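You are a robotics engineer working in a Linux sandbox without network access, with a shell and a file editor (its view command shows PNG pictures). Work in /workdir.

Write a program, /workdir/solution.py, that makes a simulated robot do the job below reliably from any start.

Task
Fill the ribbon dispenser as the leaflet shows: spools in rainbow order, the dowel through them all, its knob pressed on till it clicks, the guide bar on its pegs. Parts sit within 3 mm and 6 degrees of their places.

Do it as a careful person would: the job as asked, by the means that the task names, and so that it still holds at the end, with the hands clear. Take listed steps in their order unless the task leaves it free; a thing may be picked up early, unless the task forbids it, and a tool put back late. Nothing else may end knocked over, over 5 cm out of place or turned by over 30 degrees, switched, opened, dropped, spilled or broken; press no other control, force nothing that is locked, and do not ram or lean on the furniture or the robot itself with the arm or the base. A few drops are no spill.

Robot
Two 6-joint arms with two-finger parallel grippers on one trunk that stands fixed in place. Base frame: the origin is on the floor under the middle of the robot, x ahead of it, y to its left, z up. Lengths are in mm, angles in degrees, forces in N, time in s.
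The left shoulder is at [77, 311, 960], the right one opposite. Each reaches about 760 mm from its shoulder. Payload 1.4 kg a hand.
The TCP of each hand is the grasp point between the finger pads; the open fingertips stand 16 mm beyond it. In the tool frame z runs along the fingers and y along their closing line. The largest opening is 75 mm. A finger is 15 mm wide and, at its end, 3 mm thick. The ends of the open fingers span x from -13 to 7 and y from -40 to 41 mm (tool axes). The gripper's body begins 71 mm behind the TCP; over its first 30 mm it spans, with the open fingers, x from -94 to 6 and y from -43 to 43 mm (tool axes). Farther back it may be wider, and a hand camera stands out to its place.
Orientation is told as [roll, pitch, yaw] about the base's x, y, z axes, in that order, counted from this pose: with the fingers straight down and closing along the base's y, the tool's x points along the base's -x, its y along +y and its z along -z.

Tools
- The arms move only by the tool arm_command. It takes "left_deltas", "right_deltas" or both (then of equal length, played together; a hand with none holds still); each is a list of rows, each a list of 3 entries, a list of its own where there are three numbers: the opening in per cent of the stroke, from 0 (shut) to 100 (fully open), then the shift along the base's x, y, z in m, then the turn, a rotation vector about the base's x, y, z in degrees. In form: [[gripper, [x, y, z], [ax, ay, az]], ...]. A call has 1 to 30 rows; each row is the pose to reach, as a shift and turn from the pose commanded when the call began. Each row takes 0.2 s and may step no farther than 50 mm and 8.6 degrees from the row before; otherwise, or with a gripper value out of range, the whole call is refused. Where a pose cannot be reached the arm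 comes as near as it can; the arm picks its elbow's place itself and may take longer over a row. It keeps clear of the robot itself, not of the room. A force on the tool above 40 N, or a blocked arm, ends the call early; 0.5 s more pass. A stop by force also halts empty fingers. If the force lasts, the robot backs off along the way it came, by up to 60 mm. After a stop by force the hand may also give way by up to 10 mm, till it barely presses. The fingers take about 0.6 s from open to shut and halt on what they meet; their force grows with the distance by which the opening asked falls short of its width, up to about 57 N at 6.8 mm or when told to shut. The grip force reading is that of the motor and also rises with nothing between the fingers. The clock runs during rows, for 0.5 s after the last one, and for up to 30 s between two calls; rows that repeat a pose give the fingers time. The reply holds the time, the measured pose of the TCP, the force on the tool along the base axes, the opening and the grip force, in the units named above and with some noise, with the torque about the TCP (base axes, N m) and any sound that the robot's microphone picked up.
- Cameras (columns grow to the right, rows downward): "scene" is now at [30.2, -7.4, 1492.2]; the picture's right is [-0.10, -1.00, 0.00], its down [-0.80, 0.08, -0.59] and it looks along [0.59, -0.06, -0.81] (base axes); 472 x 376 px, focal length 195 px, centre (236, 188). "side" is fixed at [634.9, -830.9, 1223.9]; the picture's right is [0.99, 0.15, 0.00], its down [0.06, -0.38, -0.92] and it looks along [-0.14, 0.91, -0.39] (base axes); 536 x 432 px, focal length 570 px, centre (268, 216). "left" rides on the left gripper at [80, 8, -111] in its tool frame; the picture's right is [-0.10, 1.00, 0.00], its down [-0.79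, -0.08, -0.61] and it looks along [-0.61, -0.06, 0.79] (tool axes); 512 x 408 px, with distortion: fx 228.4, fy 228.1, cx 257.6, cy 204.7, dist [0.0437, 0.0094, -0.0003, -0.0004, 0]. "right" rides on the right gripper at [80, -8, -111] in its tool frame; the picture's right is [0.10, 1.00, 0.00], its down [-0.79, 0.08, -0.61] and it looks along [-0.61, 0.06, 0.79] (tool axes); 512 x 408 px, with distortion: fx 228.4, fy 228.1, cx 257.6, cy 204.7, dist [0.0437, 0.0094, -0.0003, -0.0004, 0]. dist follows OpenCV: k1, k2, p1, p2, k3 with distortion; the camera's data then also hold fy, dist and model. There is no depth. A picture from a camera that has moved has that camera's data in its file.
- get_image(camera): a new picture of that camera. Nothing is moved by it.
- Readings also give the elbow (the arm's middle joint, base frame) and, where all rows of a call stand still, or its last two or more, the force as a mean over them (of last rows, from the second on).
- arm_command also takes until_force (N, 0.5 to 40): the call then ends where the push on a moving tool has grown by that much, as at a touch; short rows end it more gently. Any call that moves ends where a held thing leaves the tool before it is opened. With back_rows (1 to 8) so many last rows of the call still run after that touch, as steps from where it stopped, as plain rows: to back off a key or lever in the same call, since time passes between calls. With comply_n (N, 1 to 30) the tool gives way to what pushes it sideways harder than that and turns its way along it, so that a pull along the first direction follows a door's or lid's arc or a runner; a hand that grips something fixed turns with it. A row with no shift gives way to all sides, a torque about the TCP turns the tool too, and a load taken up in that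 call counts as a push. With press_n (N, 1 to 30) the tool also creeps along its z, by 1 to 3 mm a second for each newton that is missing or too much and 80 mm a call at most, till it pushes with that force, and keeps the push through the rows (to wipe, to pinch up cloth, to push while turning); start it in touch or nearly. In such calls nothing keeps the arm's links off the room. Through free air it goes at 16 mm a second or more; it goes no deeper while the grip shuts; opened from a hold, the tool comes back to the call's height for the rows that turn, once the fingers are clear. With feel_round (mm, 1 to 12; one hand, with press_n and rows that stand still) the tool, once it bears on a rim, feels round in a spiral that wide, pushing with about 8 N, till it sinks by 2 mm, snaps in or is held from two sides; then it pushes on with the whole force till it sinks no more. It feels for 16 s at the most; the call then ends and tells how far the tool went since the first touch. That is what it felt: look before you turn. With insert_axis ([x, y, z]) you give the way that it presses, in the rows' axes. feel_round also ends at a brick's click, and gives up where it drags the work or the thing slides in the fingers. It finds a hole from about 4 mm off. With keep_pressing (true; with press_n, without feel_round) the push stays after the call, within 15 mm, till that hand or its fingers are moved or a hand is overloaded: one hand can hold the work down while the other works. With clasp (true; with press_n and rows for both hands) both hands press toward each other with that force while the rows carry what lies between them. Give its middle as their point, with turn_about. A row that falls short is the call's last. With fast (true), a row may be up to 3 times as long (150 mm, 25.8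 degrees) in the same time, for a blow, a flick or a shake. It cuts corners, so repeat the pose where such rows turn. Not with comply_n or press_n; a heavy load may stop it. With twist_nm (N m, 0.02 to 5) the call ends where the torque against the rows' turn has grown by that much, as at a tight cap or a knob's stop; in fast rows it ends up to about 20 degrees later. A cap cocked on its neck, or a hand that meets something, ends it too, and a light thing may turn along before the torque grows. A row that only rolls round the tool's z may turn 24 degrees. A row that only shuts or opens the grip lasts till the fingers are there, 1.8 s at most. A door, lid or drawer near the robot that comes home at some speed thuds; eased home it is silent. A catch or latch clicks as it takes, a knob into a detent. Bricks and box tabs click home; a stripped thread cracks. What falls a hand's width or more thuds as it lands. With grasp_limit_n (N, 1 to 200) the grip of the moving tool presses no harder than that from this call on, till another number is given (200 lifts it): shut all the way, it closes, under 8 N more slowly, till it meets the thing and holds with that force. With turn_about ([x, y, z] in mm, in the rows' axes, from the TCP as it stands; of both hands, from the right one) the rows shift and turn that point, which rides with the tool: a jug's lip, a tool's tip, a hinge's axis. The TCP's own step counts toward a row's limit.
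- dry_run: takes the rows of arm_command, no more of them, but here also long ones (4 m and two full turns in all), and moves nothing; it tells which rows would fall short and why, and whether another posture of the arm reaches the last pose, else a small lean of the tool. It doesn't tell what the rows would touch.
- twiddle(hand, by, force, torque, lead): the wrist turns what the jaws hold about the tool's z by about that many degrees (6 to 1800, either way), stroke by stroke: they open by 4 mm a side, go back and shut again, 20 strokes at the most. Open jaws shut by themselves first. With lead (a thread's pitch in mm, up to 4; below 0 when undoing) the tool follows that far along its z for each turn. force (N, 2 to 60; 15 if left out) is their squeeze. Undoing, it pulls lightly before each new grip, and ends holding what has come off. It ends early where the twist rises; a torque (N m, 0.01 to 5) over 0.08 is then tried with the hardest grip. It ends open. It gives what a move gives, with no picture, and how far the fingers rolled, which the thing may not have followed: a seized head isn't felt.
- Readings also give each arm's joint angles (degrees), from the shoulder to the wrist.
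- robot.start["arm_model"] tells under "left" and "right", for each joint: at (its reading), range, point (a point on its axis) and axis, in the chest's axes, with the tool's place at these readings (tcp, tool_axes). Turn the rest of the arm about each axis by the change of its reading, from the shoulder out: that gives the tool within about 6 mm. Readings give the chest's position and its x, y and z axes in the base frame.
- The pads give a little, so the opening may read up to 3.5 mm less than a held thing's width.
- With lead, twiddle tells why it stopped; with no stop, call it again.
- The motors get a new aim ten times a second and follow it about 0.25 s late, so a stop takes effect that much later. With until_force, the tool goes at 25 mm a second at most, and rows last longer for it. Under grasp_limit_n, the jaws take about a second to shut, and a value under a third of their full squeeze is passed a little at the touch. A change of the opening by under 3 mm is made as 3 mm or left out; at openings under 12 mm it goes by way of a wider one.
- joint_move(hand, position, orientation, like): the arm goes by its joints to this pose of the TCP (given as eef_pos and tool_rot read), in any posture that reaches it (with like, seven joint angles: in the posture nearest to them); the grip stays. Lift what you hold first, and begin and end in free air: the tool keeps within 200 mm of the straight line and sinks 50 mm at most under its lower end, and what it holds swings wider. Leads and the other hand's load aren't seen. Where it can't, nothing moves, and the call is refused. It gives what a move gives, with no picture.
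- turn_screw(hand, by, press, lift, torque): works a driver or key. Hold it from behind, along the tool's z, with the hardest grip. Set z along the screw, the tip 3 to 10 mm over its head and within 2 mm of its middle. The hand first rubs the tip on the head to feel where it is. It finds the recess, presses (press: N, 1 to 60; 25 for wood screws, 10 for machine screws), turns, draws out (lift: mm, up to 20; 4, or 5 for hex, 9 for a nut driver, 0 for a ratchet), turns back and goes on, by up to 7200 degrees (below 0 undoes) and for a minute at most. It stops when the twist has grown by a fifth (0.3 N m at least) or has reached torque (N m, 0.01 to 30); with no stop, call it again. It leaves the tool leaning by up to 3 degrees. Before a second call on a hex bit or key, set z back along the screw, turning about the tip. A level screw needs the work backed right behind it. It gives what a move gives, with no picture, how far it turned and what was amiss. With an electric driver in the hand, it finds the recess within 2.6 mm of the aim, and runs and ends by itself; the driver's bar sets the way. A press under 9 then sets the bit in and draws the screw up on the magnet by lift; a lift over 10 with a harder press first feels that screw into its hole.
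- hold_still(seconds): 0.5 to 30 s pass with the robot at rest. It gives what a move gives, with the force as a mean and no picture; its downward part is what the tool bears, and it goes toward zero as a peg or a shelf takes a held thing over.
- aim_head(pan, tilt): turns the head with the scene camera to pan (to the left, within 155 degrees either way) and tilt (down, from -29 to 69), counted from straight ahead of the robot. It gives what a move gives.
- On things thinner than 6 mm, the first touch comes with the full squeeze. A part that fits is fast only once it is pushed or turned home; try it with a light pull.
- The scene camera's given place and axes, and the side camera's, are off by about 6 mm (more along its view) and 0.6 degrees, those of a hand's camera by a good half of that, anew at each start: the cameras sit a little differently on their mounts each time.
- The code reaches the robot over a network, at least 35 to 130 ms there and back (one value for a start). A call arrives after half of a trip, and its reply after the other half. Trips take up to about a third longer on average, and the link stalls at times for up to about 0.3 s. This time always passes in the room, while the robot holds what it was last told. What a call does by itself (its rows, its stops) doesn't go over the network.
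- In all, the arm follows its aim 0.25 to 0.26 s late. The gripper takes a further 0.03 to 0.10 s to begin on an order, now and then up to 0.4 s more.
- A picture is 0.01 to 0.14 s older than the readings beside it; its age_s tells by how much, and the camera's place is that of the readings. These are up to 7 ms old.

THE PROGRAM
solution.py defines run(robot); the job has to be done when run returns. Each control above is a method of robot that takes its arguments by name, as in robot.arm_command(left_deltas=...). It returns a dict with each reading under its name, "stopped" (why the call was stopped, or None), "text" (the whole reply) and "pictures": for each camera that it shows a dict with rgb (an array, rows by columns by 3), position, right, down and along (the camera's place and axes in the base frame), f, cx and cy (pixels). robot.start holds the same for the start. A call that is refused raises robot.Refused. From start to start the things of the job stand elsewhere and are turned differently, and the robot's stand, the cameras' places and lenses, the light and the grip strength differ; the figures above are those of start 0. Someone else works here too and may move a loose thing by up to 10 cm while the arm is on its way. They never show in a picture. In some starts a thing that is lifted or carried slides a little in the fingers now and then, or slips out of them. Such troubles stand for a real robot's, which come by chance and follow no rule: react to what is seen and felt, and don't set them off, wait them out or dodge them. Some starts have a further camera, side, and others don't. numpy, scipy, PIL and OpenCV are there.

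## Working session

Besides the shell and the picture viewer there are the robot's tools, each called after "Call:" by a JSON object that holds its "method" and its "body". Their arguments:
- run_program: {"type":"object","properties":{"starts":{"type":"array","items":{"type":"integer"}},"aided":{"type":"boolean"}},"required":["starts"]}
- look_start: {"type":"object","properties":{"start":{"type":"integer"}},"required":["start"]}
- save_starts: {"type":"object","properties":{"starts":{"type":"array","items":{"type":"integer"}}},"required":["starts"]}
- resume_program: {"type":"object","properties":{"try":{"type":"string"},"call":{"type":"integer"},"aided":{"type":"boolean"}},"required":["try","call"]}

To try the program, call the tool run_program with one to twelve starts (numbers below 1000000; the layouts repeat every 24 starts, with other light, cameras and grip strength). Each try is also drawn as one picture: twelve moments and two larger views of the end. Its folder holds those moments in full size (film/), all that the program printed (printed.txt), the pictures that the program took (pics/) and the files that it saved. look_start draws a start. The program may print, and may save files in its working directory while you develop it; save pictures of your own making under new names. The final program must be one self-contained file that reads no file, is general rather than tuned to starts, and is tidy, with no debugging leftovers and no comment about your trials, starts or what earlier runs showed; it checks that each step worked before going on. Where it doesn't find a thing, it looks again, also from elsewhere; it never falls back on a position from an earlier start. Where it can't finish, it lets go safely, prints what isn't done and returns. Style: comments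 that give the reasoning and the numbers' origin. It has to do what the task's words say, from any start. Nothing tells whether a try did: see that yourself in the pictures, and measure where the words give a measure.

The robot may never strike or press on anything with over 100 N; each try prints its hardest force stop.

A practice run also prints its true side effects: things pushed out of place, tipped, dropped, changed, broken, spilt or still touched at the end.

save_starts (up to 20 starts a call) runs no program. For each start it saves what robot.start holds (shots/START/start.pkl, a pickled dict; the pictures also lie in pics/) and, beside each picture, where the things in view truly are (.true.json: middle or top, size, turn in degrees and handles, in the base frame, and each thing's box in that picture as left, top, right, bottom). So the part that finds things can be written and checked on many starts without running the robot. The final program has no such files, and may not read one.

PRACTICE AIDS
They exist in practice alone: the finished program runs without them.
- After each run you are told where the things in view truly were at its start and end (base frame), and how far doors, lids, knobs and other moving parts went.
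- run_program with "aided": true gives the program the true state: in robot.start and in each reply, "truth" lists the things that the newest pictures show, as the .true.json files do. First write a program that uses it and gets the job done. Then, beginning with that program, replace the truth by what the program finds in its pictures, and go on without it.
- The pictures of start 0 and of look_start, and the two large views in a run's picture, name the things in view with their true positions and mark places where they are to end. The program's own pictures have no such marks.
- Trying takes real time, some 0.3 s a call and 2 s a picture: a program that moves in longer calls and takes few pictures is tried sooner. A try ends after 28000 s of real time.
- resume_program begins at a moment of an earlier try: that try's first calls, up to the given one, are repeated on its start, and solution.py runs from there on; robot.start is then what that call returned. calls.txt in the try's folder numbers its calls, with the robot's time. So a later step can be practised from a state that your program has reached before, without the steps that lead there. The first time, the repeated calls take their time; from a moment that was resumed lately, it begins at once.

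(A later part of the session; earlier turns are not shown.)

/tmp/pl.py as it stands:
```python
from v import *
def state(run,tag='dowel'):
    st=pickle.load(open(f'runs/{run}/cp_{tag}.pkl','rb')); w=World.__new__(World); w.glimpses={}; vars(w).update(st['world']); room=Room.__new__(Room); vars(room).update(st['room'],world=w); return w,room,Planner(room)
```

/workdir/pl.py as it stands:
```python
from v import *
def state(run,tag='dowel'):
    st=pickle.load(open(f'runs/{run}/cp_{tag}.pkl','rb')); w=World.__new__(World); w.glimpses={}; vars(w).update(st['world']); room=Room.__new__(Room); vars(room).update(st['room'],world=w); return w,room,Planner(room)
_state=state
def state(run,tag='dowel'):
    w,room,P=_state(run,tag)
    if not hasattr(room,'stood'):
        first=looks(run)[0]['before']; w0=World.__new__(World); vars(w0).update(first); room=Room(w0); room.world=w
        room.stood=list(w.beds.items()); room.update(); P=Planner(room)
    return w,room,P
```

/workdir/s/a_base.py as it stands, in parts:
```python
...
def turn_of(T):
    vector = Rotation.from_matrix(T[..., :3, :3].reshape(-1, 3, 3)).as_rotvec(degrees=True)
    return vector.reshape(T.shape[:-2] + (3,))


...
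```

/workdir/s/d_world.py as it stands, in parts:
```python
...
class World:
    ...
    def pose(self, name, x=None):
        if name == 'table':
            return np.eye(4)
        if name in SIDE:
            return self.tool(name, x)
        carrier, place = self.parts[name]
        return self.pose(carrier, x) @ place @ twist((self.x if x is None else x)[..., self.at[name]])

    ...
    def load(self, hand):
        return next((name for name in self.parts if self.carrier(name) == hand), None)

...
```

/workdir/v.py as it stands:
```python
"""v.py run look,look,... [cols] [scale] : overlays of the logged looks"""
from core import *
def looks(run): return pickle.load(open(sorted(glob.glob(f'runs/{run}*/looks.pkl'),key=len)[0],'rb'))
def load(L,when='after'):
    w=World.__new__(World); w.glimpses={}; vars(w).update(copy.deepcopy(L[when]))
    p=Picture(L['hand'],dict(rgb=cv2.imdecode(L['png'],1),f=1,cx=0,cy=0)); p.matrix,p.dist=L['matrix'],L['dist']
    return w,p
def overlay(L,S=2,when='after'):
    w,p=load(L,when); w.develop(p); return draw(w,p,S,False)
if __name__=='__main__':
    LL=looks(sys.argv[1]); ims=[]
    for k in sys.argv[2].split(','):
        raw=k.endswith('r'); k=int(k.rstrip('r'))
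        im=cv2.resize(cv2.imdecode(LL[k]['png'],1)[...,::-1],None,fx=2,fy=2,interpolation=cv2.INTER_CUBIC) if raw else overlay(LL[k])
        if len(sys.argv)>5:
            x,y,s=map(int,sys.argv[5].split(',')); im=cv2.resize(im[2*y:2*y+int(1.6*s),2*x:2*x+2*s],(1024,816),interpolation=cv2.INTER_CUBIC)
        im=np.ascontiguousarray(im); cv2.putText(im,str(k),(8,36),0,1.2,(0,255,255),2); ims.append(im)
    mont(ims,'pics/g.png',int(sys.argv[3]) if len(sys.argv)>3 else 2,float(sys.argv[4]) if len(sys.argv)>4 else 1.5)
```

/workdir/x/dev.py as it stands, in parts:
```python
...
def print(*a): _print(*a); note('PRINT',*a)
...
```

Call:
{"method": "run_program", "body": {"starts": [132,136,126,137,138,139,140,141,142,143,144,145], "aided": true}}

```text
start 132: the program ran to its end; ended at 651 s after 285 calls; force stops 0; side effects: none; picture: runs/027_start132/film.png
truly, at the start (base frame, mm): dispenser cradle middle [479.0, 101.0, 773.0], turned -73.0 degrees; red satin spool middle [523.0, -226.0, 774.0], turned -149.0 degrees; orange satin spool middle [371.0, 355.0, 774.0], turned -147.0 degrees; yellow satin spool middle [430.0, 264.0, 774.0], turned 33.0 degrees; green satin spool middle [495.0, -180.0, 774.0], turned 31.0 degrees; blue satin spool middle [400.0, 310.0, 774.0], turned -147.0 degrees; purple satin spool middle [550.0, -273.0, 774.0], turned 30.0 degrees; spool dowel middle [603.0, -112.0, 759.0], turned -48.0 degrees; guide bar middle [412.0, -69.0, 750.0], turned 124.0 degrees; end knob middle [303.0, 424.0, 750.0], turned 32.0 degrees; spool holder middle [400.0, 310.0, 749.0], turned -57.0 degrees; grooved post middle [507.0, -548.0, 814.0], turned -79.0 degrees; grooved post middle [558.0, -538.0, 814.0], turned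 -79.0 degrees; grooved post middle [609.0, -528.0, 814.0], turned -79.0 degrees; post stand middle [583.0, -533.0, 751.0], turned 11.0 degrees; spool holder middle [523.0, -226.0, 749.0], turned -60.0 degrees
truly, at the end (base frame, mm): dispenser cradle middle [478.0, 106.0, 773.0], turned -84.0 degrees; red satin spool middle [481.0, 176.0, 777.0], turned 6.0 degrees; orange satin spool middle [485.0, 150.0, 777.0], turned 6.0 degrees; yellow satin spool middle [488.0, 120.0, 777.0], turned -174.0 degrees; green satin spool middle [490.0, 92.0, 777.0], turned 6.0 degrees; blue satin spool middle [494.0, 65.0, 777.0], turned 6.0 degrees; purple satin spool middle [496.0, 38.0, 777.0], turned 6.0 degrees; spool dowel middle [490.0, 103.0, 776.0], turned 6.0 degrees; guide bar middle [443.0, 102.0, 758.0], turned 96.0 degrees; end knob middle [478.0, 209.0, 776.0], turned 6.0 degrees; spool holder middle [398.0, 308.0, 749.0], turned -57.0 degrees; grooved post middle [507.0, -548.0, 814.0], turned -79.0 degrees; spool holder middle [520.0, -228.0, 749.0], turned -60.0 degrees; grooved post middle [558.0, -538.0, 814.0], turned -79.0 degrees
dowel [1. 0.] at 399s
knob [0. 0.] at 544s
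bar: the bar slipped out of the left hand
bar [0.4 1.8] at 638s
The dispenser is filled.
real 1273s, 89 looks, 285 calls

start 136: the program ran to its end; ended at 693 s after 296 calls; force stops 0; side effects: none; picture: runs/027_start136/film.png
truly, at the start (base frame, mm): dispenser cradle middle [376.0, 406.0, 773.0], turned -20.0 degrees; red satin spool middle [512.0, 224.0, 774.0], turned -95.0 degrees; orange satin spool middle [47.0, 519.0, 774.0], turned -102.0 degrees; yellow satin spool middle [153.0, 497.0, 774.0], turned 78.0 degrees; green satin spool middle [458.0, 229.0, 774.0], turned 84.0 degrees; blue satin spool middle [100.0, 508.0, 774.0], turned -102.0 degrees; purple satin spool middle [565.0, 219.0, 774.0], turned 84.0 degrees; spool dowel middle [650.0, 386.0, 759.0], turned 19.0 degrees; guide bar middle [297.0, 366.0, 750.0], turned -28.0 degrees; end knob middle [211.0, 550.0, 750.0], turned 97.0 degrees; spool holder middle [100.0, 508.0, 749.0], turned -12.0 degrees; ribbon dispenser leaflet middle [528.0, 661.0, 873.0], turned -33.0 degrees; spool holder middle [512.0, 224.0, 749.0], turned -6.0 degrees
truly, at the end (base frame, mm): dispenser cradle middle [392.0, 396.0, 773.0], turned -35.0 degrees; red satin spool middle [340.0, 446.0, 777.0], turned 55.0 degrees; orange satin spool middle [363.0, 429.0, 777.0], turned -125.0 degrees; yellow satin spool middle [388.0, 413.0, 777.0], turned 55.0 degrees; green satin spool middle [411.0, 396.0, 777.0], turned -125.0 degrees; blue satin spool middle [432.0, 382.0, 777.0], turned 55.0 degrees; purple satin spool middle [456.0, 365.0, 777.0], turned -125.0 degrees; spool dowel middle [402.0, 403.0, 776.0], turned 55.0 degrees; guide bar middle [372.0, 367.0, 758.0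], turned -35.0 degrees; end knob middle [314.0, 463.0, 776.0], turned 55.0 degrees; spool holder middle [100.0, 506.0, 749.0], turned -11.0 degrees; spool holder middle [512.0, 223.0, 749.0], turned -5.0 degrees
dowel [1.1 0. ] at 429s
knob [0. 0.] at 588s
bar [0.7 0.4] at 681s
The dispenser is filled.
real 1414s, 101 looks, 296 calls

start 126: the program ran to its end; ended at 660 s after 290 calls; force stops 0; side effects: none; picture: runs/027_start126/film.png
truly, at the start (base frame, mm): dispenser cradle middle [425.0, 357.0, 773.0], turned -24.0 degrees; red satin spool middle [615.0, 180.0, 774.0], turned -93.0 degrees; orange satin spool middle [214.0, 517.0, 774.0], turned -161.0 degrees; yellow satin spool middle [249.0, 415.0, 774.0], turned 19.0 degrees; green satin spool middle [561.0, 183.0, 774.0], turned 86.0 degrees; blue satin spool middle [231.0, 466.0, 774.0], turned -161.0 degrees; purple satin spool middle [669.0, 177.0, 774.0], turned 86.0 degrees; spool dowel middle [668.0, 318.0, 759.0], turned -7.0 degrees; guide bar middle [369.0, 230.0, 750.0], turned -15.0 degrees; end knob middle [290.0, 579.0, 750.0], turned 21.0 degrees; spool holder middle [231.0, 466.0, 749.0], turned -71.0 degrees; spool holder middle [615.0, 180.0, 749.0], turned -4.0 degrees
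truly, at the end (base frame, mm): dispenser cradle middle [418.0, 362.0, 773.0], turned -35.0 degrees; red satin spool middle [368.0, 412.0, 777.0], turned 55.0 degrees; orange satin spool middle [389.0, 396.0, 777.0], turned 55.0 degrees; yellow satin spool middle [412.0, 380.0, 777.0], turned 55.0 degrees; green satin spool middle [435.0, 364.0, 777.0], turned 55.0 degrees; blue satin spool middle [458.0, 348.0, 777.0], turned 55.0 degrees; purple satin spool middle [481.0, 332.0, 777.0], turned 55.0 degrees; spool dowel middle [427.0, 369.0, 776.0], turned -125.0 degrees; guide bar middle [397.0, 333.0, 758.0], turned -35.0 degrees; end knob middle [340.0, 430.0, 776.0], turned 55.0 degrees; spool holder middle [230.0, 465.0, 749.0], turned -71.0 degrees
dowel [1.1 0. ] at 419s
knob [0. 0.] at 561s
bar [0.9 1. ] at 650s
The dispenser is filled.
real 1363s, 103 looks, 290 calls

start 137: the program ran to its end; ended at 691 s after 307 calls; force stops 0; side effects: none; picture: runs/027_start137/film.png
truly, at the start (base frame, mm): dispenser cradle middle [398.0, 398.0, 773.0], turned -22.0 degrees; red satin spool middle [555.0, 193.0, 774.0], turned -126.0 degrees; orange satin spool middle [201.0, 550.0, 774.0], turned -105.0 degrees; yellow satin spool middle [305.0, 521.0, 774.0], turned 75.0 degrees; green satin spool middle [512.0, 224.0, 774.0], turned 54.0 degrees; blue satin spool middle [253.0, 535.0, 774.0], turned -105.0 degrees; purple satin spool middle [599.0, 161.0, 774.0], turned 54.0 degrees; spool dowel middle [656.0, 333.0, 759.0], turned 8.0 degrees; guide bar middle [368.0, 302.0, 750.0], turned -20.0 degrees; end knob middle [219.0, 619.0, 750.0], turned 116.0 degrees; spool holder middle [253.0, 535.0, 749.0], turned -15.0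 degrees; spool holder middle [555.0, 193.0, 749.0], turned -36.0 degrees
truly, at the end (base frame, mm): dispenser cradle middle [397.0, 405.0, 773.0], turned -34.0 degrees; red satin spool middle [344.0, 454.0, 777.0], turned -124.0 degrees; orange satin spool middle [367.0, 438.0, 777.0], turned 56.0 degrees; yellow satin spool middle [391.0, 422.0, 777.0], turned -124.0 degrees; green satin spool middle [414.0, 407.0, 777.0], turned 56.0 degrees; blue satin spool middle [438.0, 390.0, 777.0], turned -124.0 degrees; purple satin spool middle [461.0, 374.0, 777.0], turned -124.0 degrees; spool dowel middle [406.0, 412.0, 776.0], turned 56.0 degrees; guide bar middle [377.0, 376.0, 758.0], turned -34.0 degrees; end knob middle [318.0, 472.0, 776.0], turned -124.0 degrees; spool holder middle [252.0, 532.0, 749.0], turned -15.0 degrees
dowel [1.2 0. ] at 392s
knob [0. 0.] at 582s
bar [0.7 0.6] at 673s
The dispenser is filled.
real 1461s, 112 looks, 307 calls

start 138: the program ran to its end; ended at 712 s after 304 calls; force stops 0; side effects: none; picture: runs/027_start138/film.png
truly, at the start (base frame, mm): dispenser cradle middle [427.0, 458.0, 773.0], turned -26.0 degrees; red satin spool middle [618.0, 260.0, 774.0], turned -135.0 degrees; orange satin spool middle [109.0, 551.0, 774.0], turned -90.0 degrees; yellow satin spool middle [217.0, 551.0, 774.0], turned 90.0 degrees; green satin spool middle [580.0, 299.0, 774.0], turned 44.0 degrees; blue satin spool middle [163.0, 551.0, 774.0], turned -90.0 degrees; purple satin spool middle [655.0, 221.0, 774.0], turned 44.0 degrees; spool dowel middle [669.0, 423.0, 759.0], turned -7.0 degrees; guide bar middle [261.0, 438.0, 750.0], turned -7.0 degrees; end knob middle [327.0, 576.0, 750.0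], turned -27.0 degrees; spool holder middle [163.0, 551.0, 749.0], turned 0.0 degrees
truly, at the end (base frame, mm): dispenser cradle middle [416.0, 445.0, 773.0], turned -34.0 degrees; red satin spool middle [364.0, 494.0, 777.0], turned -124.0 degrees; orange satin spool middle [387.0, 478.0, 777.0], turned -124.0 degrees; yellow satin spool middle [410.0, 463.0, 777.0], turned 56.0 degrees; green satin spool middle [433.0, 447.0, 777.0], turned -124.0 degrees; blue satin spool middle [457.0, 431.0, 777.0], turned 56.0 degrees; purple satin spool middle [481.0, 414.0, 777.0], turned -124.0 degrees; spool dowel middle [426.0, 452.0, 776.0], turned 56.0 degrees; guide bar middle [396.0, 416.0, 758.0], turned 146.0 degrees; spool holder middle [163.0, 549.0, 749.0], turned 1.0 degrees
dowel [1. 0.] at 401s
knob [0. 0.] at 604s
bar [0.6 0.6] at 701s
The dispenser is filled.
real 1440s, 104 looks, 304 calls

start 139: the program ran to its end; ended at 420 s after 174 calls; force stops 0; side effects: none; picture: runs/027_start139/film.png
truly, at the start (base frame, mm): dispenser cradle middle [530.0, 143.0, 773.0], turned -89.0 degrees; red satin spool middle [521.0, -109.0, 774.0], turned -143.0 degrees; orange satin spool middle [408.0, 441.0, 774.0], turned 173.0 degrees; yellow satin spool middle [395.0, 334.0, 774.0], turned -7.0 degrees; green satin spool middle [489.0, -66.0, 774.0], turned 37.0 degrees; blue satin spool middle [401.0, 388.0, 774.0], turned 173.0 degrees; purple satin spool middle [554.0, -152.0, 774.0], turned 37.0 degrees; spool dowel middle [686.0, -9.0, 759.0], turned -36.0 degrees; guide bar middle [430.0, 150.0, 750.0], turned -89.0 degrees; end knob middle [351.0, 275.0, 750.0], turned 176.0 degrees; grooved post middle [542.0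, -442.0, 814.0], turned -79.0 degrees; spool holder middle [401.0, 388.0, 749.0], turned -97.0 degrees; grooved post middle [593.0, -432.0, 814.0], turned -79.0 degrees; grooved post middle [644.0, -422.0, 814.0], turned -79.0 degrees; post stand middle [619.0, -427.0, 751.0], turned 11.0 degrees; crown frame middle [603.0, -567.0, 749.0], turned -74.0 degrees
truly, at the end (base frame, mm): dispenser cradle middle [569.0, 183.0, 773.0], turned -88.0 degrees; red satin spool middle [579.0, 198.0, 777.0], turned 2.0 degrees; orange satin spool middle [580.0, 170.0, 777.0], turned 2.0 degrees; yellow satin spool middle [403.0, 441.0, 774.0], turned -7.0 degrees; green satin spool middle [489.0, -66.0, 774.0], turned -143.0 degrees; blue satin spool middle [397.0, 388.0, 774.0], turned 173.0 degrees; purple satin spool middle [554.0, -152.0, 774.0], turned -143.0 degrees; spool dowel middle [686.0, -9.0, 759.0], turned -36.0 degrees; guide bar middle [430.0, 150.0, 750.0], turned -89.0 degrees; end knob middle [351.0, 275.0, 750.0], turned 176.0 degrees; spool holder middle [397.0, 388.0, 749.0], turned -97.0 degrees; grooved post middle [542.0, -442.0, 814.0], turned -79.0 degrees; grooved post middle [593.0, -432.0, 814.0], turned -79.0 degrees
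yellow: the left hand was held up 26 mm short
yellow: the left hand was held up 24 mm short
yellow: the left hand was held up 25 mm short
yellow: the left hand was held up 26 mm short
yellow: the left hand was held up 26 mm short
yellow: the left hand was held up 24 mm short
yellow: the left hand was held up 26 mm short
yellow: the left hand was held up 24 mm short
yellow: given up
Not done: yellow, green, blue, purple, dowel, knob, bar
real 898s, 45 looks, 174 calls

start 140: the program ran to its end; ended at 591 s after 262 calls; force stops 0; side effects: none; picture: runs/027_start140/film.png
truly, at the start (base frame, mm): dispenser cradle middle [480.0, 73.0, 773.0], turned -70.0 degrees; red satin spool middle [480.0, -147.0, 774.0], turned -131.0 degrees; orange satin spool middle [412.0, 336.0, 774.0], turned -136.0 degrees; yellow satin spool middle [486.0, 258.0, 774.0], turned 44.0 degrees; green satin spool middle [440.0, -111.0, 774.0], turned 48.0 degrees; blue satin spool middle [449.0, 297.0, 774.0], turned -136.0 degrees; purple satin spool middle [520.0, -183.0, 774.0], turned 48.0 degrees; spool dowel middle [684.0, -156.0, 759.0], turned -60.0 degrees; guide bar middle [376.0, 94.0, 750.0], turned -73.0 degrees; end knob middle [366.0, 441.0, 750.0], turned -62.0 degrees; spool holder middle [449.0, 297.0, 749.0], turned -46.0 degrees; grooved post middle [507.0, -548.0, 814.0], turned -79.0 degrees; grooved post middle [558.0, -538.0, 814.0], turned -79.0 degrees; grooved post middle [609.0, -528.0, 814.0], turned -79.0 degrees; post stand middle [583.0, -533.0, 751.0], turned 11.0 degrees; grooved post middle [660.0, -518.0, 814.0], turned -79.0 degrees
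truly, at the end (base frame, mm): dispenser cradle middle [483.0, 80.0, 773.0], turned -88.0 degrees; red satin spool middle [491.0, 151.0, 777.0], turned 2.0 degrees; orange satin spool middle [492.0, 123.0, 777.0], turned 2.0 degrees; yellow satin spool middle [493.0, 94.0, 777.0], turned -178.0 degrees; green satin spool middle [494.0, 66.0, 777.0], turned -178.0 degrees; blue satin spool middle [495.0, 39.0, 777.0], turned 2.0 degrees; purple satin spool middle [495.0, 10.0, 777.0], turned 2.0 degrees; spool dowel middle [494.0, 76.0, 776.0], turned 2.0 degrees; guide bar middle [447.0, 79.0, 758.0], turned -88.0 degrees; end knob middle [490.0, 183.0, 776.0], turned 2.0 degrees; spool holder middle [458.0, 302.0, 749.0], turned -46.0 degrees; grooved post middle [507.0, -548.0, 814.0], turned -79.0 degrees; spool holder middle [480.0, -147.0, 749.0], turned -42.0 degrees; grooved post middle [558.0, -538.0, 814.0], turned -79.0 degrees
dowel [0.9 0.1] at 381s
knob: the left hand was held up 8 mm short
knob [0. 0.] at 518s
bar [0.5 0.5] at 579s
The dispenser is filled.
real 1223s, 84 looks, 262 calls

start 141: the program ran to its end; ended at 764 s after 320 calls; force stops 0; side effects: none; picture: runs/027_start141/film.png
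truly, at the start (base frame, mm): dispenser cradle middle [537.0, 79.0, 773.0], turned -89.0 degrees; red satin spool middle [535.0, -169.0, 774.0], turned -159.0 degrees; orange satin spool middle [497.0, 387.0, 774.0], turned 157.0 degrees; yellow satin spool middle [456.0, 287.0, 774.0], turned -23.0 degrees; green satin spool middle [515.0, -119.0, 774.0], turned 21.0 degrees; blue satin spool middle [477.0, 337.0, 774.0], turned 157.0 degrees; purple satin spool middle [554.0, -220.0, 774.0], turned 21.0 degrees; spool dowel middle [685.0, -111.0, 759.0], turned -40.0 degrees; guide bar middle [475.0, 46.0, 750.0], turned -83.0 degrees; end knob middle [505.0, 228.0, 750.0], turned -55.0 degrees; spool holder middle [477.0, 337.0, 749.0], turned -113.0 degrees; grooved post middle [577.0, -548.0, 814.0], turned -79.0 degrees; grooved post middle [629.0, -538.0, 814.0], turned -79.0 degrees; grooved post middle [680.0, -528.0, 814.0], turned -79.0 degrees; spool holder middle [535.0, -169.0, 749.0], turned -69.0 degrees; post stand middle [654.0, -533.0, 751.0], turned 11.0 degrees
truly, at the end (base frame, mm): dispenser cradle middle [563.0, 74.0, 773.0], turned -82.0 degrees; red satin spool middle [563.0, 145.0, 777.0], turned 8.0 degrees; orange satin spool middle [568.0, 118.0, 777.0], turned 8.0 degrees; yellow satin spool middle [572.0, 89.0, 777.0], turned 8.0 degrees; green satin spool middle [576.0, 62.0, 777.0], turned 8.0 degrees; blue satin spool middle [579.0, 35.0, 777.0], turned 8.0 degrees; purple satin spool middle [583.0, 6.0, 777.0], turned 8.0 degrees; spool dowel middle [574.0, 71.0, 776.0], turned 8.0 degrees; guide bar middle [528.0, 69.0, 758.0], turned -82.0 degrees; end knob middle [559.0, 177.0, 776.0], turned 8.0 degrees; spool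 holder middle [474.0, 338.0, 749.0], turned -113.0 degrees; spool holder middle [534.0, -170.0, 749.0], turned -69.0 degrees
dowel [0.7 0. ] at 558s
knob [0. 0.] at 689s
bar [0.3 0.1] at 753s
The dispenser is filled.
real 1563s, 108 looks, 320 calls

start 142: the program ran to its end; ended at 756 s after 309 calls; force stops 0; side effects: none; picture: runs/027_start142/film.png
truly, at the start (base frame, mm): dispenser cradle middle [486.0, 124.0, 773.0], turned -94.0 degrees; red satin spool middle [528.0, -164.0, 774.0], turned -173.0 degrees; orange satin spool middle [375.0, 438.0, 774.0], turned -179.0 degrees; yellow satin spool middle [377.0, 330.0, 774.0], turned 1.0 degrees; green satin spool middle [522.0, -110.0, 774.0], turned 6.0 degrees; blue satin spool middle [376.0, 384.0, 774.0], turned -179.0 degrees; purple satin spool middle [534.0, -217.0, 774.0], turned 6.0 degrees; spool dowel middle [652.0, -29.0, 759.0], turned -25.0 degrees; guide bar middle [395.0, 136.0, 750.0], turned -81.0 degrees; end knob middle [578.0, 453.0, 750.0], turned 139.0 degrees; grooved post middle [507.0, -477.0, 814.0], turned -79.0 degrees; spool holder middle [376.0, 384.0, 749.0], turned -89.0 degrees; grooved post middle [558.0, -467.0, 814.0], turned -79.0 degrees; grooved post middle [609.0, -457.0, 814.0], turned -79.0 degrees; post stand middle [583.0, -462.0, 751.0], turned 11.0 degrees; crown frame middle [568.0, -603.0, 749.0], turned -74.0 degrees
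truly, at the end (base frame, mm): dispenser cradle middle [485.0, 138.0, 773.0], turned -78.0 degrees; red satin spool middle [481.0, 208.0, 777.0], turned 12.0 degrees; orange satin spool middle [486.0, 182.0, 777.0], turned 12.0 degrees; yellow satin spool middle [492.0, 153.0, 777.0], turned -167.0 degrees; green satin spool middle [498.0, 126.0, 777.0], turned 12.0 degrees; blue satin spool middle [504.0, 98.0, 777.0], turned -167.0 degrees; purple satin spool middle [510.0, 71.0, 777.0], turned 12.0 degrees; spool dowel middle [496.0, 136.0, 776.0], turned 13.0 degrees; guide bar middle [450.0, 130.0, 758.0], turned -78.0 degrees; end knob middle [473.0, 240.0, 776.0], turned -167.0 degrees; spool holder middle [374.0, 384.0, 749.0], turned -89.0 degrees; grooved post middle [507.0, -477.0, 814.0], turned -79.0 degrees; grooved post middle [558.0, -467.0, 814.0], turned -79.0 degrees; spool holder middle [526.0, -164.0, 749.0], turned -84.0 degrees; grooved post middle [609.0, -457.0, 814.0], turned -79.0 degrees
dowel: the dowel is stuck 34 mm short
dowel [1.2 0. ] at 545s
knob [0. 0.] at 678s
bar [0.7 1.8] at 744s
The dispenser is filled.
real 1486s, 105 looks, 309 calls

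start 143: the program ran to its end; ended at 702 s after 286 calls; force stops 0; side effects: none; picture: runs/027_start143/film.png
truly, at the start (base frame, mm): dispenser cradle middle [389.0, 375.0, 773.0], turned -43.0 degrees; red satin spool middle [585.0, 185.0, 774.0], turned -145.0 degrees; orange satin spool middle [144.0, 527.0, 774.0], turned -125.0 degrees; yellow satin spool middle [233.0, 465.0, 774.0], turned 55.0 degrees; green satin spool middle [554.0, 229.0, 774.0], turned 35.0 degrees; blue satin spool middle [189.0, 496.0, 774.0], turned -125.0 degrees; purple satin spool middle [616.0, 140.0, 774.0], turned 35.0 degrees; spool dowel middle [700.0, 370.0, 759.0], turned -6.0 degrees; guide bar middle [372.0, 292.0, 750.0], turned -49.0 degrees; end knob middle [316.0, 600.0, 750.0], turned -39.0 degrees; spool holder middle [189.0, 496.0, 749.0], turned -35.0 degrees; spool holder middle [585.0, 185.0, 749.0], turned -55.0 degrees
truly, at the end (base frame, mm): dispenser cradle middle [362.0, 358.0, 773.0], turned -61.0 degrees; red satin spool middle [338.0, 426.0, 777.0], turned -151.0 degrees; orange satin spool middle [351.0, 401.0, 777.0], turned 29.0 degrees; yellow satin spool middle [364.0, 376.0, 777.0], turned -151.0 degrees; green satin spool middle [378.0, 351.0, 777.0], turned -151.0 degrees; blue satin spool middle [392.0, 326.0, 777.0], turned -151.0 degrees; purple satin spool middle [405.0, 302.0, 777.0], turned -151.0 degrees; spool dowel middle [373.0, 360.0, 776.0], turned 29.0 degrees; guide bar middle [331.0, 341.0, 758.0], turned 119.0 degrees; end knob middle [322.0, 454.0, 776.0], turned 29.0 degrees; spool holder middle [188.0, 494.0, 749.0], turned -35.0 degrees
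dowel [0.8 0. ] at 426s
knob [0. 0.] at 617s
bar [0.8 0.5] at 692s
The dispenser is filled.
real 1413s, 95 looks, 286 calls

start 144: the program ran to its end; ended at 718 s after 307 calls; force stops 0; side effects: none; picture: runs/027_start144/film.png
truly, at the start (base frame, mm): dispenser cradle middle [554.0, 48.0, 773.0], turned -107.0 degrees; red satin spool middle [529.0, -202.0, 774.0], turned -166.0 degrees; orange satin spool middle [478.0, 309.0, 774.0], turned -180.0 degrees; yellow satin spool middle [478.0, 201.0, 774.0], turned 0.0 degrees; green satin spool middle [516.0, -150.0, 774.0], turned 13.0 degrees; blue satin spool middle [478.0, 255.0, 774.0], turned 180.0 degrees; purple satin spool middle [541.0, -255.0, 774.0], turned 13.0 degrees; spool dowel middle [710.0, -91.0, 759.0], turned -68.0 degrees; guide bar middle [456.0, 40.0, 750.0], turned -76.0 degrees; end knob middle [599.0, 302.0, 750.0], turned 172.0 degrees; spool holder middle [478.0, 255.0, 749.0], turned -90.0 degrees; grooved post middle [577.0, -548.0, 814.0], turned -79.0 degrees; grooved post middle [629.0, -538.0, 814.0], turned -79.0 degrees; spool holder middle [529.0, -202.0, 749.0], turned -77.0 degrees
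truly, at the end (base frame, mm): dispenser cradle middle [557.0, 61.0, 773.0], turned -89.0 degrees; red satin spool middle [567.0, 131.0, 777.0], turned 1.0 degrees; orange satin spool middle [567.0, 104.0, 777.0], turned 1.0 degrees; yellow satin spool middle [567.0, 76.0, 777.0], turned 1.0 degrees; green satin spool middle [569.0, 48.0, 777.0], turned 1.0 degrees; blue satin spool middle [568.0, 20.0, 777.0], turned 1.0 degrees; purple satin spool middle [569.0, -9.0, 777.0], turned 1.0 degrees; spool dowel middle [568.0, 57.0, 776.0], turned 1.0 degrees; guide bar middle [522.0, 60.0, 758.0], turned -89.0 degrees; end knob middle [566.0, 164.0, 776.0], turned -179.0 degrees; spool holder middle [475.0, 255.0, 749.0], turned -90.0 degrees; spool holder middle [526.0, -203.0, 749.0], turned -77.0 degrees
dowel [1.2 0. ] at 491s
knob [0. 0.] at 637s
bar [0.3 1.4] at 705s
The dispenser is filled.
real 1481s, 100 looks, 307 calls

start 145: the program ran to its end; ended at 766 s after 328 calls; force stops 0; side effects: none; picture: runs/027_start145/film.png
truly, at the start (base frame, mm): dispenser cradle middle [498.0, 187.0, 773.0], turned -86.0 degrees; red satin spool middle [491.0, -77.0, 774.0], turned -157.0 degrees; orange satin spool middle [443.0, 445.0, 774.0], turned 177.0 degrees; yellow satin spool middle [436.0, 337.0, 774.0], turned -3.0 degrees; green satin spool middle [470.0, -27.0, 774.0], turned 23.0 degrees; blue satin spool middle [440.0, 391.0, 774.0], turned 176.0 degrees; purple satin spool middle [512.0, -126.0, 774.0], turned 23.0 degrees; spool dowel middle [675.0, 4.0, 759.0], turned -47.0 degrees; guide bar middle [424.0, 123.0, 750.0], turned -85.0 degrees; end knob middle [597.0, 491.0, 750.0], turned -51.0 degrees;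 grooved post middle [542.0, -442.0, 814.0], turned -79.0 degrees; grooved post middle [593.0, -432.0, 814.0], turned -79.0 degrees; spool holder middle [440.0, 391.0, 749.0], turned -93.0 degrees; grooved post middle [644.0, -422.0, 814.0], turned -79.0 degrees; post stand middle [619.0, -427.0, 751.0], turned 11.0 degrees; crown frame middle [603.0, -567.0, 749.0], turned -74.0 degrees
truly, at the end (base frame, mm): dispenser cradle middle [561.0, 177.0, 773.0], turned -82.0 degrees; red satin spool middle [563.0, 247.0, 777.0], turned 8.0 degrees; orange satin spool middle [566.0, 220.0, 777.0], turned 8.0 degrees; yellow satin spool middle [570.0, 192.0, 777.0], turned 8.0 degrees; green satin spool middle [573.0, 165.0, 777.0], turned 8.0 degrees; blue satin spool middle [578.0, 137.0, 777.0], turned 7.0 degrees; purple satin spool middle [581.0, 109.0, 777.0], turned 8.0 degrees; spool dowel middle [573.0, 174.0, 776.0], turned -172.0 degrees; guide bar middle [526.0, 172.0, 758.0], turned -82.0 degrees; end knob middle [558.0, 280.0, 776.0], turned 8.0 degrees; spool holder middle [439.0, 391.0, 749.0], turned -94.0 degrees; grooved post middle [542.0, -442.0, 814.0], turned -79.0 degrees; grooved post middle [593.0, -432.0, 814.0], turned -79.0 degrees
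dowel: the right hand was stopped (row 3 (row 3: the arm would meet the other arm; short by 14.0 mm and 3.0 degrees))
dowel [1.  0.1] at 534s
knob [0. 0.] at 690s
bar [0.5 1.9] at 754s
The dispenser is filled.
real 1553s, 108 looks, 328 calls
```

```bash
cd /workdir; export OMP_NUM_THREADS=1; awk '$1+0<=75' runs/027_start139/log.txt | grep -a "look#\|PRINT" | cut -c1-190; cat > /tmp/q.py <<'E'
from pl import *
np.set_printoptions(precision=0,suppress=True,linewidth=200)
L=looks('027_start139')
for k in range(0,20):
    w,p=load(L[k]); t=L[k]['truth']
    if 'cradle' in w.parts: print(k,p.hand,'cradle',w.pose('cradle')[:2,3],round(float(turn_of(w.pose('cradle'))[2]),1),'true',t['cradle']['centre'][:2],t['cradle']['yaw'])
E
python3 - < /tmp/q.py; sed -n 283,318p s/d_world.py
```

```text
  0     0s look#0 l  cra 0.76/107, ora 0.96/97, yel 0.85/54, gre 0.89/96, blu 0.88/58, bar 0.98/96, kno 1.00/14 (50.7s)
  0     0s look#1 r  cra 1.00/71, gre 0.73/45 (9.3s)
  2    17s look#2 l  cra 0.89/193, gre 0.85/145, red 0.83/109, pur 0.84/81, dow 0.88/90 (36.5s)
  5    35s look#3 l ('red',) red 0.80/89, gre 0.83/178, pur 0.73/48, dow 0.60/99 (4.8s)
  7    38s look#4 l ('red',) red 0.54/69, gre 0.76/177, dow 0.79/62 (5.6s)
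 13    53s look#5 l ('cradle',) cra 0.55/222 !55, red 0.63/147, yel 0.96/126, blu 0.96/54, bar 0.97/96, kno 0.96/27 (7.8s)
 16    59s look#6 l ('cradle', 'red') red 0.63/132, yel 0.85/141, blu 0.81/26, bar 0.91/46 MISS cradle (2.6s)
 21    68s look#7 l ('red',) red 0.87/106, yel 0.88/114, bar 0.91/78, kno 0.92/24 (2.3s)
 23    77s look#8 l ('orange',) ora 0.93/126, yel 0.91/44, blu 0.95/174 (3.0s)
 25    80s look#9 l ('orange',) ora 0.91/122, yel 1.00/26, blu 0.96/191 (1.0s)
 31    94s look#10 l ('cradle',) cra 0.59/173, red 0.89/36, ora 0.68/148, pur 0.91/74, bar 0.79/145, dow 0.80/15 (7.3s)
 34   100s look#11 l ('cradle', 'orange') red 0.72/36, ora 0.63/108, pur 0.98/64, bar 0.78/125 MISS cradle (6.3s)
 39   111s look#12 l ('orange',) red 1.00/23, ora 0.84/44, pur 0.84/69, bar 0.76/158 m:cradle1 (10.2s)
 41   117s look#13 l ('cradle',) red 0.94/34, ora 0.81/84, pur 0.91/80, bar 0.96/101, dow 0.92/75 MISS cradle m:cradle1 (11.2s)
 43   125s look#14 l ('cradle',) red 0.69/118, ora 0.89/27, gre 0.81/31, pur 0.93/43, bar 0.86/181, dow 0.76/49 MISS cradle m:cradle2 (10.4s)
 45   132s look#15 l ('cradle',) red 0.66/118, ora 0.96/23, yel 0.86/173, gre 0.94/63, pur 0.85/61, bar 0.77/113, kno 1.00/23 MISS cradle m:cradle2 (5.8s)
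 47   140s look#16 r ('cradle',) red 1.00/23, ora 0.74/70, yel 0.95/100, gre 0.82/40, blu 0.88/42, pur 0.89/126, bar 0.97/146, dow 0.81/101, kno 1.00/23, cra 0.83/139 (6.3s)
 51   158s look#17 l ('yellow',) cra 0.95/55, yel 0.96/164, blu 0.98/113, kno 1.00/15 (3.1s)
 53   161s look#18 l ('yellow',) yel 0.91/173, blu 0.90/104, kno 1.00/16 (2.1s)
 59   175s look#19 l ('cradle',) cra 0.73/152, yel 0.63/150, pur 0.87/23, bar 0.85/183 (0.8s)
 63   182s PRINT yellow: the left hand was held up 26 mm short
 66   185s look#20 l ('cradle',) cra 0.72/141, yel 0.62/152, pur 0.89/18, bar 0.89/183 (0.9s)
 69   191s PRINT yellow: the left hand was held up 24 mm short
 71   193s look#21 l ('yellow',) cra 0.80/158, yel 0.64/146, bar 0.88/155 (1.0s)
 75   210s look#22 l ('yellow',) cra 0.93/27, yel 0.92/168, kno 1.00/16 (0.7s)
            camera, scene = self.scene_as_if(picture.hand, name, place)
            points, directions, before, after, outward = self.probes(picture, name, camera, scene)
            if len(points) < 10:
                return Sighting(place, np.zeros((6, 6)), np.zeros(6), 0, len(points))
            # A strong colour bleeds into a weak one and a bright part into its ground, by some 0.2 pixels;
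            # and the part may be 0.1 mm stouter or slimmer than its model.
            biases = np.c_[0.2 * np.sign(norm(CHROMA[before]) - norm(CHROMA[after])), 0.15 * outward,
                           0.1 * outward * picture.matrix[0, 0] / apply(place, points)[:, 2]]
            for reach in (reach, reach - 0.5):
                uv, normal = picture.across(apply(place, points), directions @ place[:3, :3].T)
                offset, found = picture.paint_edges(uv, normal, before, after, reach)
                targets = uv + offset[:, None] * normal
                place, information, pull, offs = self.fit(
                    picture, place, prior, points[found], targets[found], normal[found], reach / 3, biases[found])
        return Sighting(place, information, pull, (np.abs(offs) < 0.9).sum() / len(points), len(points))

    def match_colours(self, picture, name, place, covariance, scene, rounds=(400, 150, 150, 100)):
        """Draws places from a prior, ever nearer to those where the part's colours and the mat around it
        fit the picture. Returns the best place and its misfit."""
        camera = scene[name][1] @ inv(place)
        box = picture.project(apply(place, SHAPES[name].corners))
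        pitch = max(1.0, np.sqrt(np.prod(np.minimum(np.ptp(box, axis=0), 300) + 12) / 2000))
        uv = picture.grid(pitch, box.min(0) - 6, box.max(0) + 6)
        if uv.size < 50:
            return place, 1
        rays = picture.rays(uv)
        things = {key: entry for key, entry in scene.items() if key not in SIDE}
        depth, paint, owner = cast(camera[:3, 3], rays @ camera[:3, :3].T, things)
        own = np.isin(owner, [key for key in scene if name in (key, self.carrier(key))])
        brush = np.ones((2 * int(4 / pitch) + 3,) * 2)
        near = cv2.dilate(own.reshape(uv.shape[:2]).astype(np.uint8), brush).ravel() > 0
        if own.sum() < 10:
            return place, 1
        depth = np.where(own, depth, np.median(depth[own]))
        # The lens blurs neighbouring paints into each other, so there the colour is less certain.
        crisp = CHROMA[paint].reshape(*uv.shape[:2], 2)Traceback (most recent call last):
  File "<stdin>", line 6, in <module>
KeyError: 'cradle'
```

```bash
cd /workdir; export OMP_NUM_THREADS=1; sed -n 272,283p s/d_world.py; cat > /tmp/q.py <<'E'
from pl import *
np.set_printoptions(precision=0,suppress=True,linewidth=200)
L=looks('027_start139')
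for k in range(0,21):
    w,p=load(L[k]); t=L[k]['truth']
    if 'cradle' in w.parts and 'cradle' in t: print(k,p.hand,'cradle',w.pose('cradle')[:2,3],round(float(turn_of(w.pose('cradle'))[2]),1),'true',t['cradle']['centre'][:2],t['cradle']['yaw'])
E
python3 - < /tmp/q.py; python3 v.py 027_start139 5,10,14,16 2 1.3 && echo drawn
```

```text
        depth, paint, owner = (values.reshape(4, -1) for values in cast(camera[:3, 3], rays, scene))
        steps = norm(np.diff(CHROMA[paint], axis=0))
        keep = (steps[[0, 2]].max(0) < 0.35 * steps[1]) & (paint != PAINT['black']).all(0)
        keep &= (depth[1:3].min(0) > norm(apply(place, points)) - 4) & (owner[1:3] == name).any(0)
        falls_away = np.trunc(np.clip((depth[2] - depth[1]) / 4, -1, 1))
        outward = np.where(owner[1] != owner[2], np.where(owner[1] == name, 1, -1), falls_away)
        return points[keep], directions[keep], paint[1, keep], paint[2, keep], outward[keep]

    def sight(self, picture, name, place, prior):
        """Fits the part's edges, starting from a place that is right to a few pixels."""
        for reach in (4, 2):
            camera, scene = self.scene_as_if(picture.hand, name, place)
2 left cradle [530. 142.] -89.1 true [530.0, 143.0] -89.0
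3 left cradle [526. 145.] -88.8 true [567.0, 182.0] -88.0
4 left cradle [525. 146.] -88.7 true [567.0, 182.0] -88.0
5 left cradle [561. 128.] -88.2 true [567.0, 182.0] -88.0
6 left cradle [561. 128.] -88.2 true [567.0, 182.0] -88.0
7 left cradle [561. 129.] -88.1 true [567.0, 183.0] -88.0
8 left cradle [560. 129.] -88.0 true [567.0, 183.0] -88.0
9 left cradle [560. 129.] -88.1 true [567.0, 183.0] -88.0
10 left cradle [560. 127.] -88.3 true [567.0, 183.0] -88.0
11 left cradle [560. 127.] -88.2 true [567.0, 183.0] -88.0
12 left cradle [560. 128.] -88.3 true [567.0, 183.0] -88.0
13 left cradle [560. 128.] -88.2 true [567.0, 183.0] -88.0
14 left cradle [560. 128.] -88.2 true [567.0, 183.0] -88.0
15 left cradle [559. 128.] -88.2 true [567.0, 183.0] -88.0
16 right cradle [559. 188.] -87.6 true [567.0, 183.0] -88.0
17 left cradle [559. 188.] -87.6 true [567.0, 183.0] -88.0
18 left cradle [559. 188.] -87.6 true [567.0, 183.0] -88.0
19 left cradle [559. 188.] -87.5 true [567.0, 183.0] -88.0
20 left cradle [559. 188.] -87.5 true [567.0, 183.0] -88.0
drawn
```

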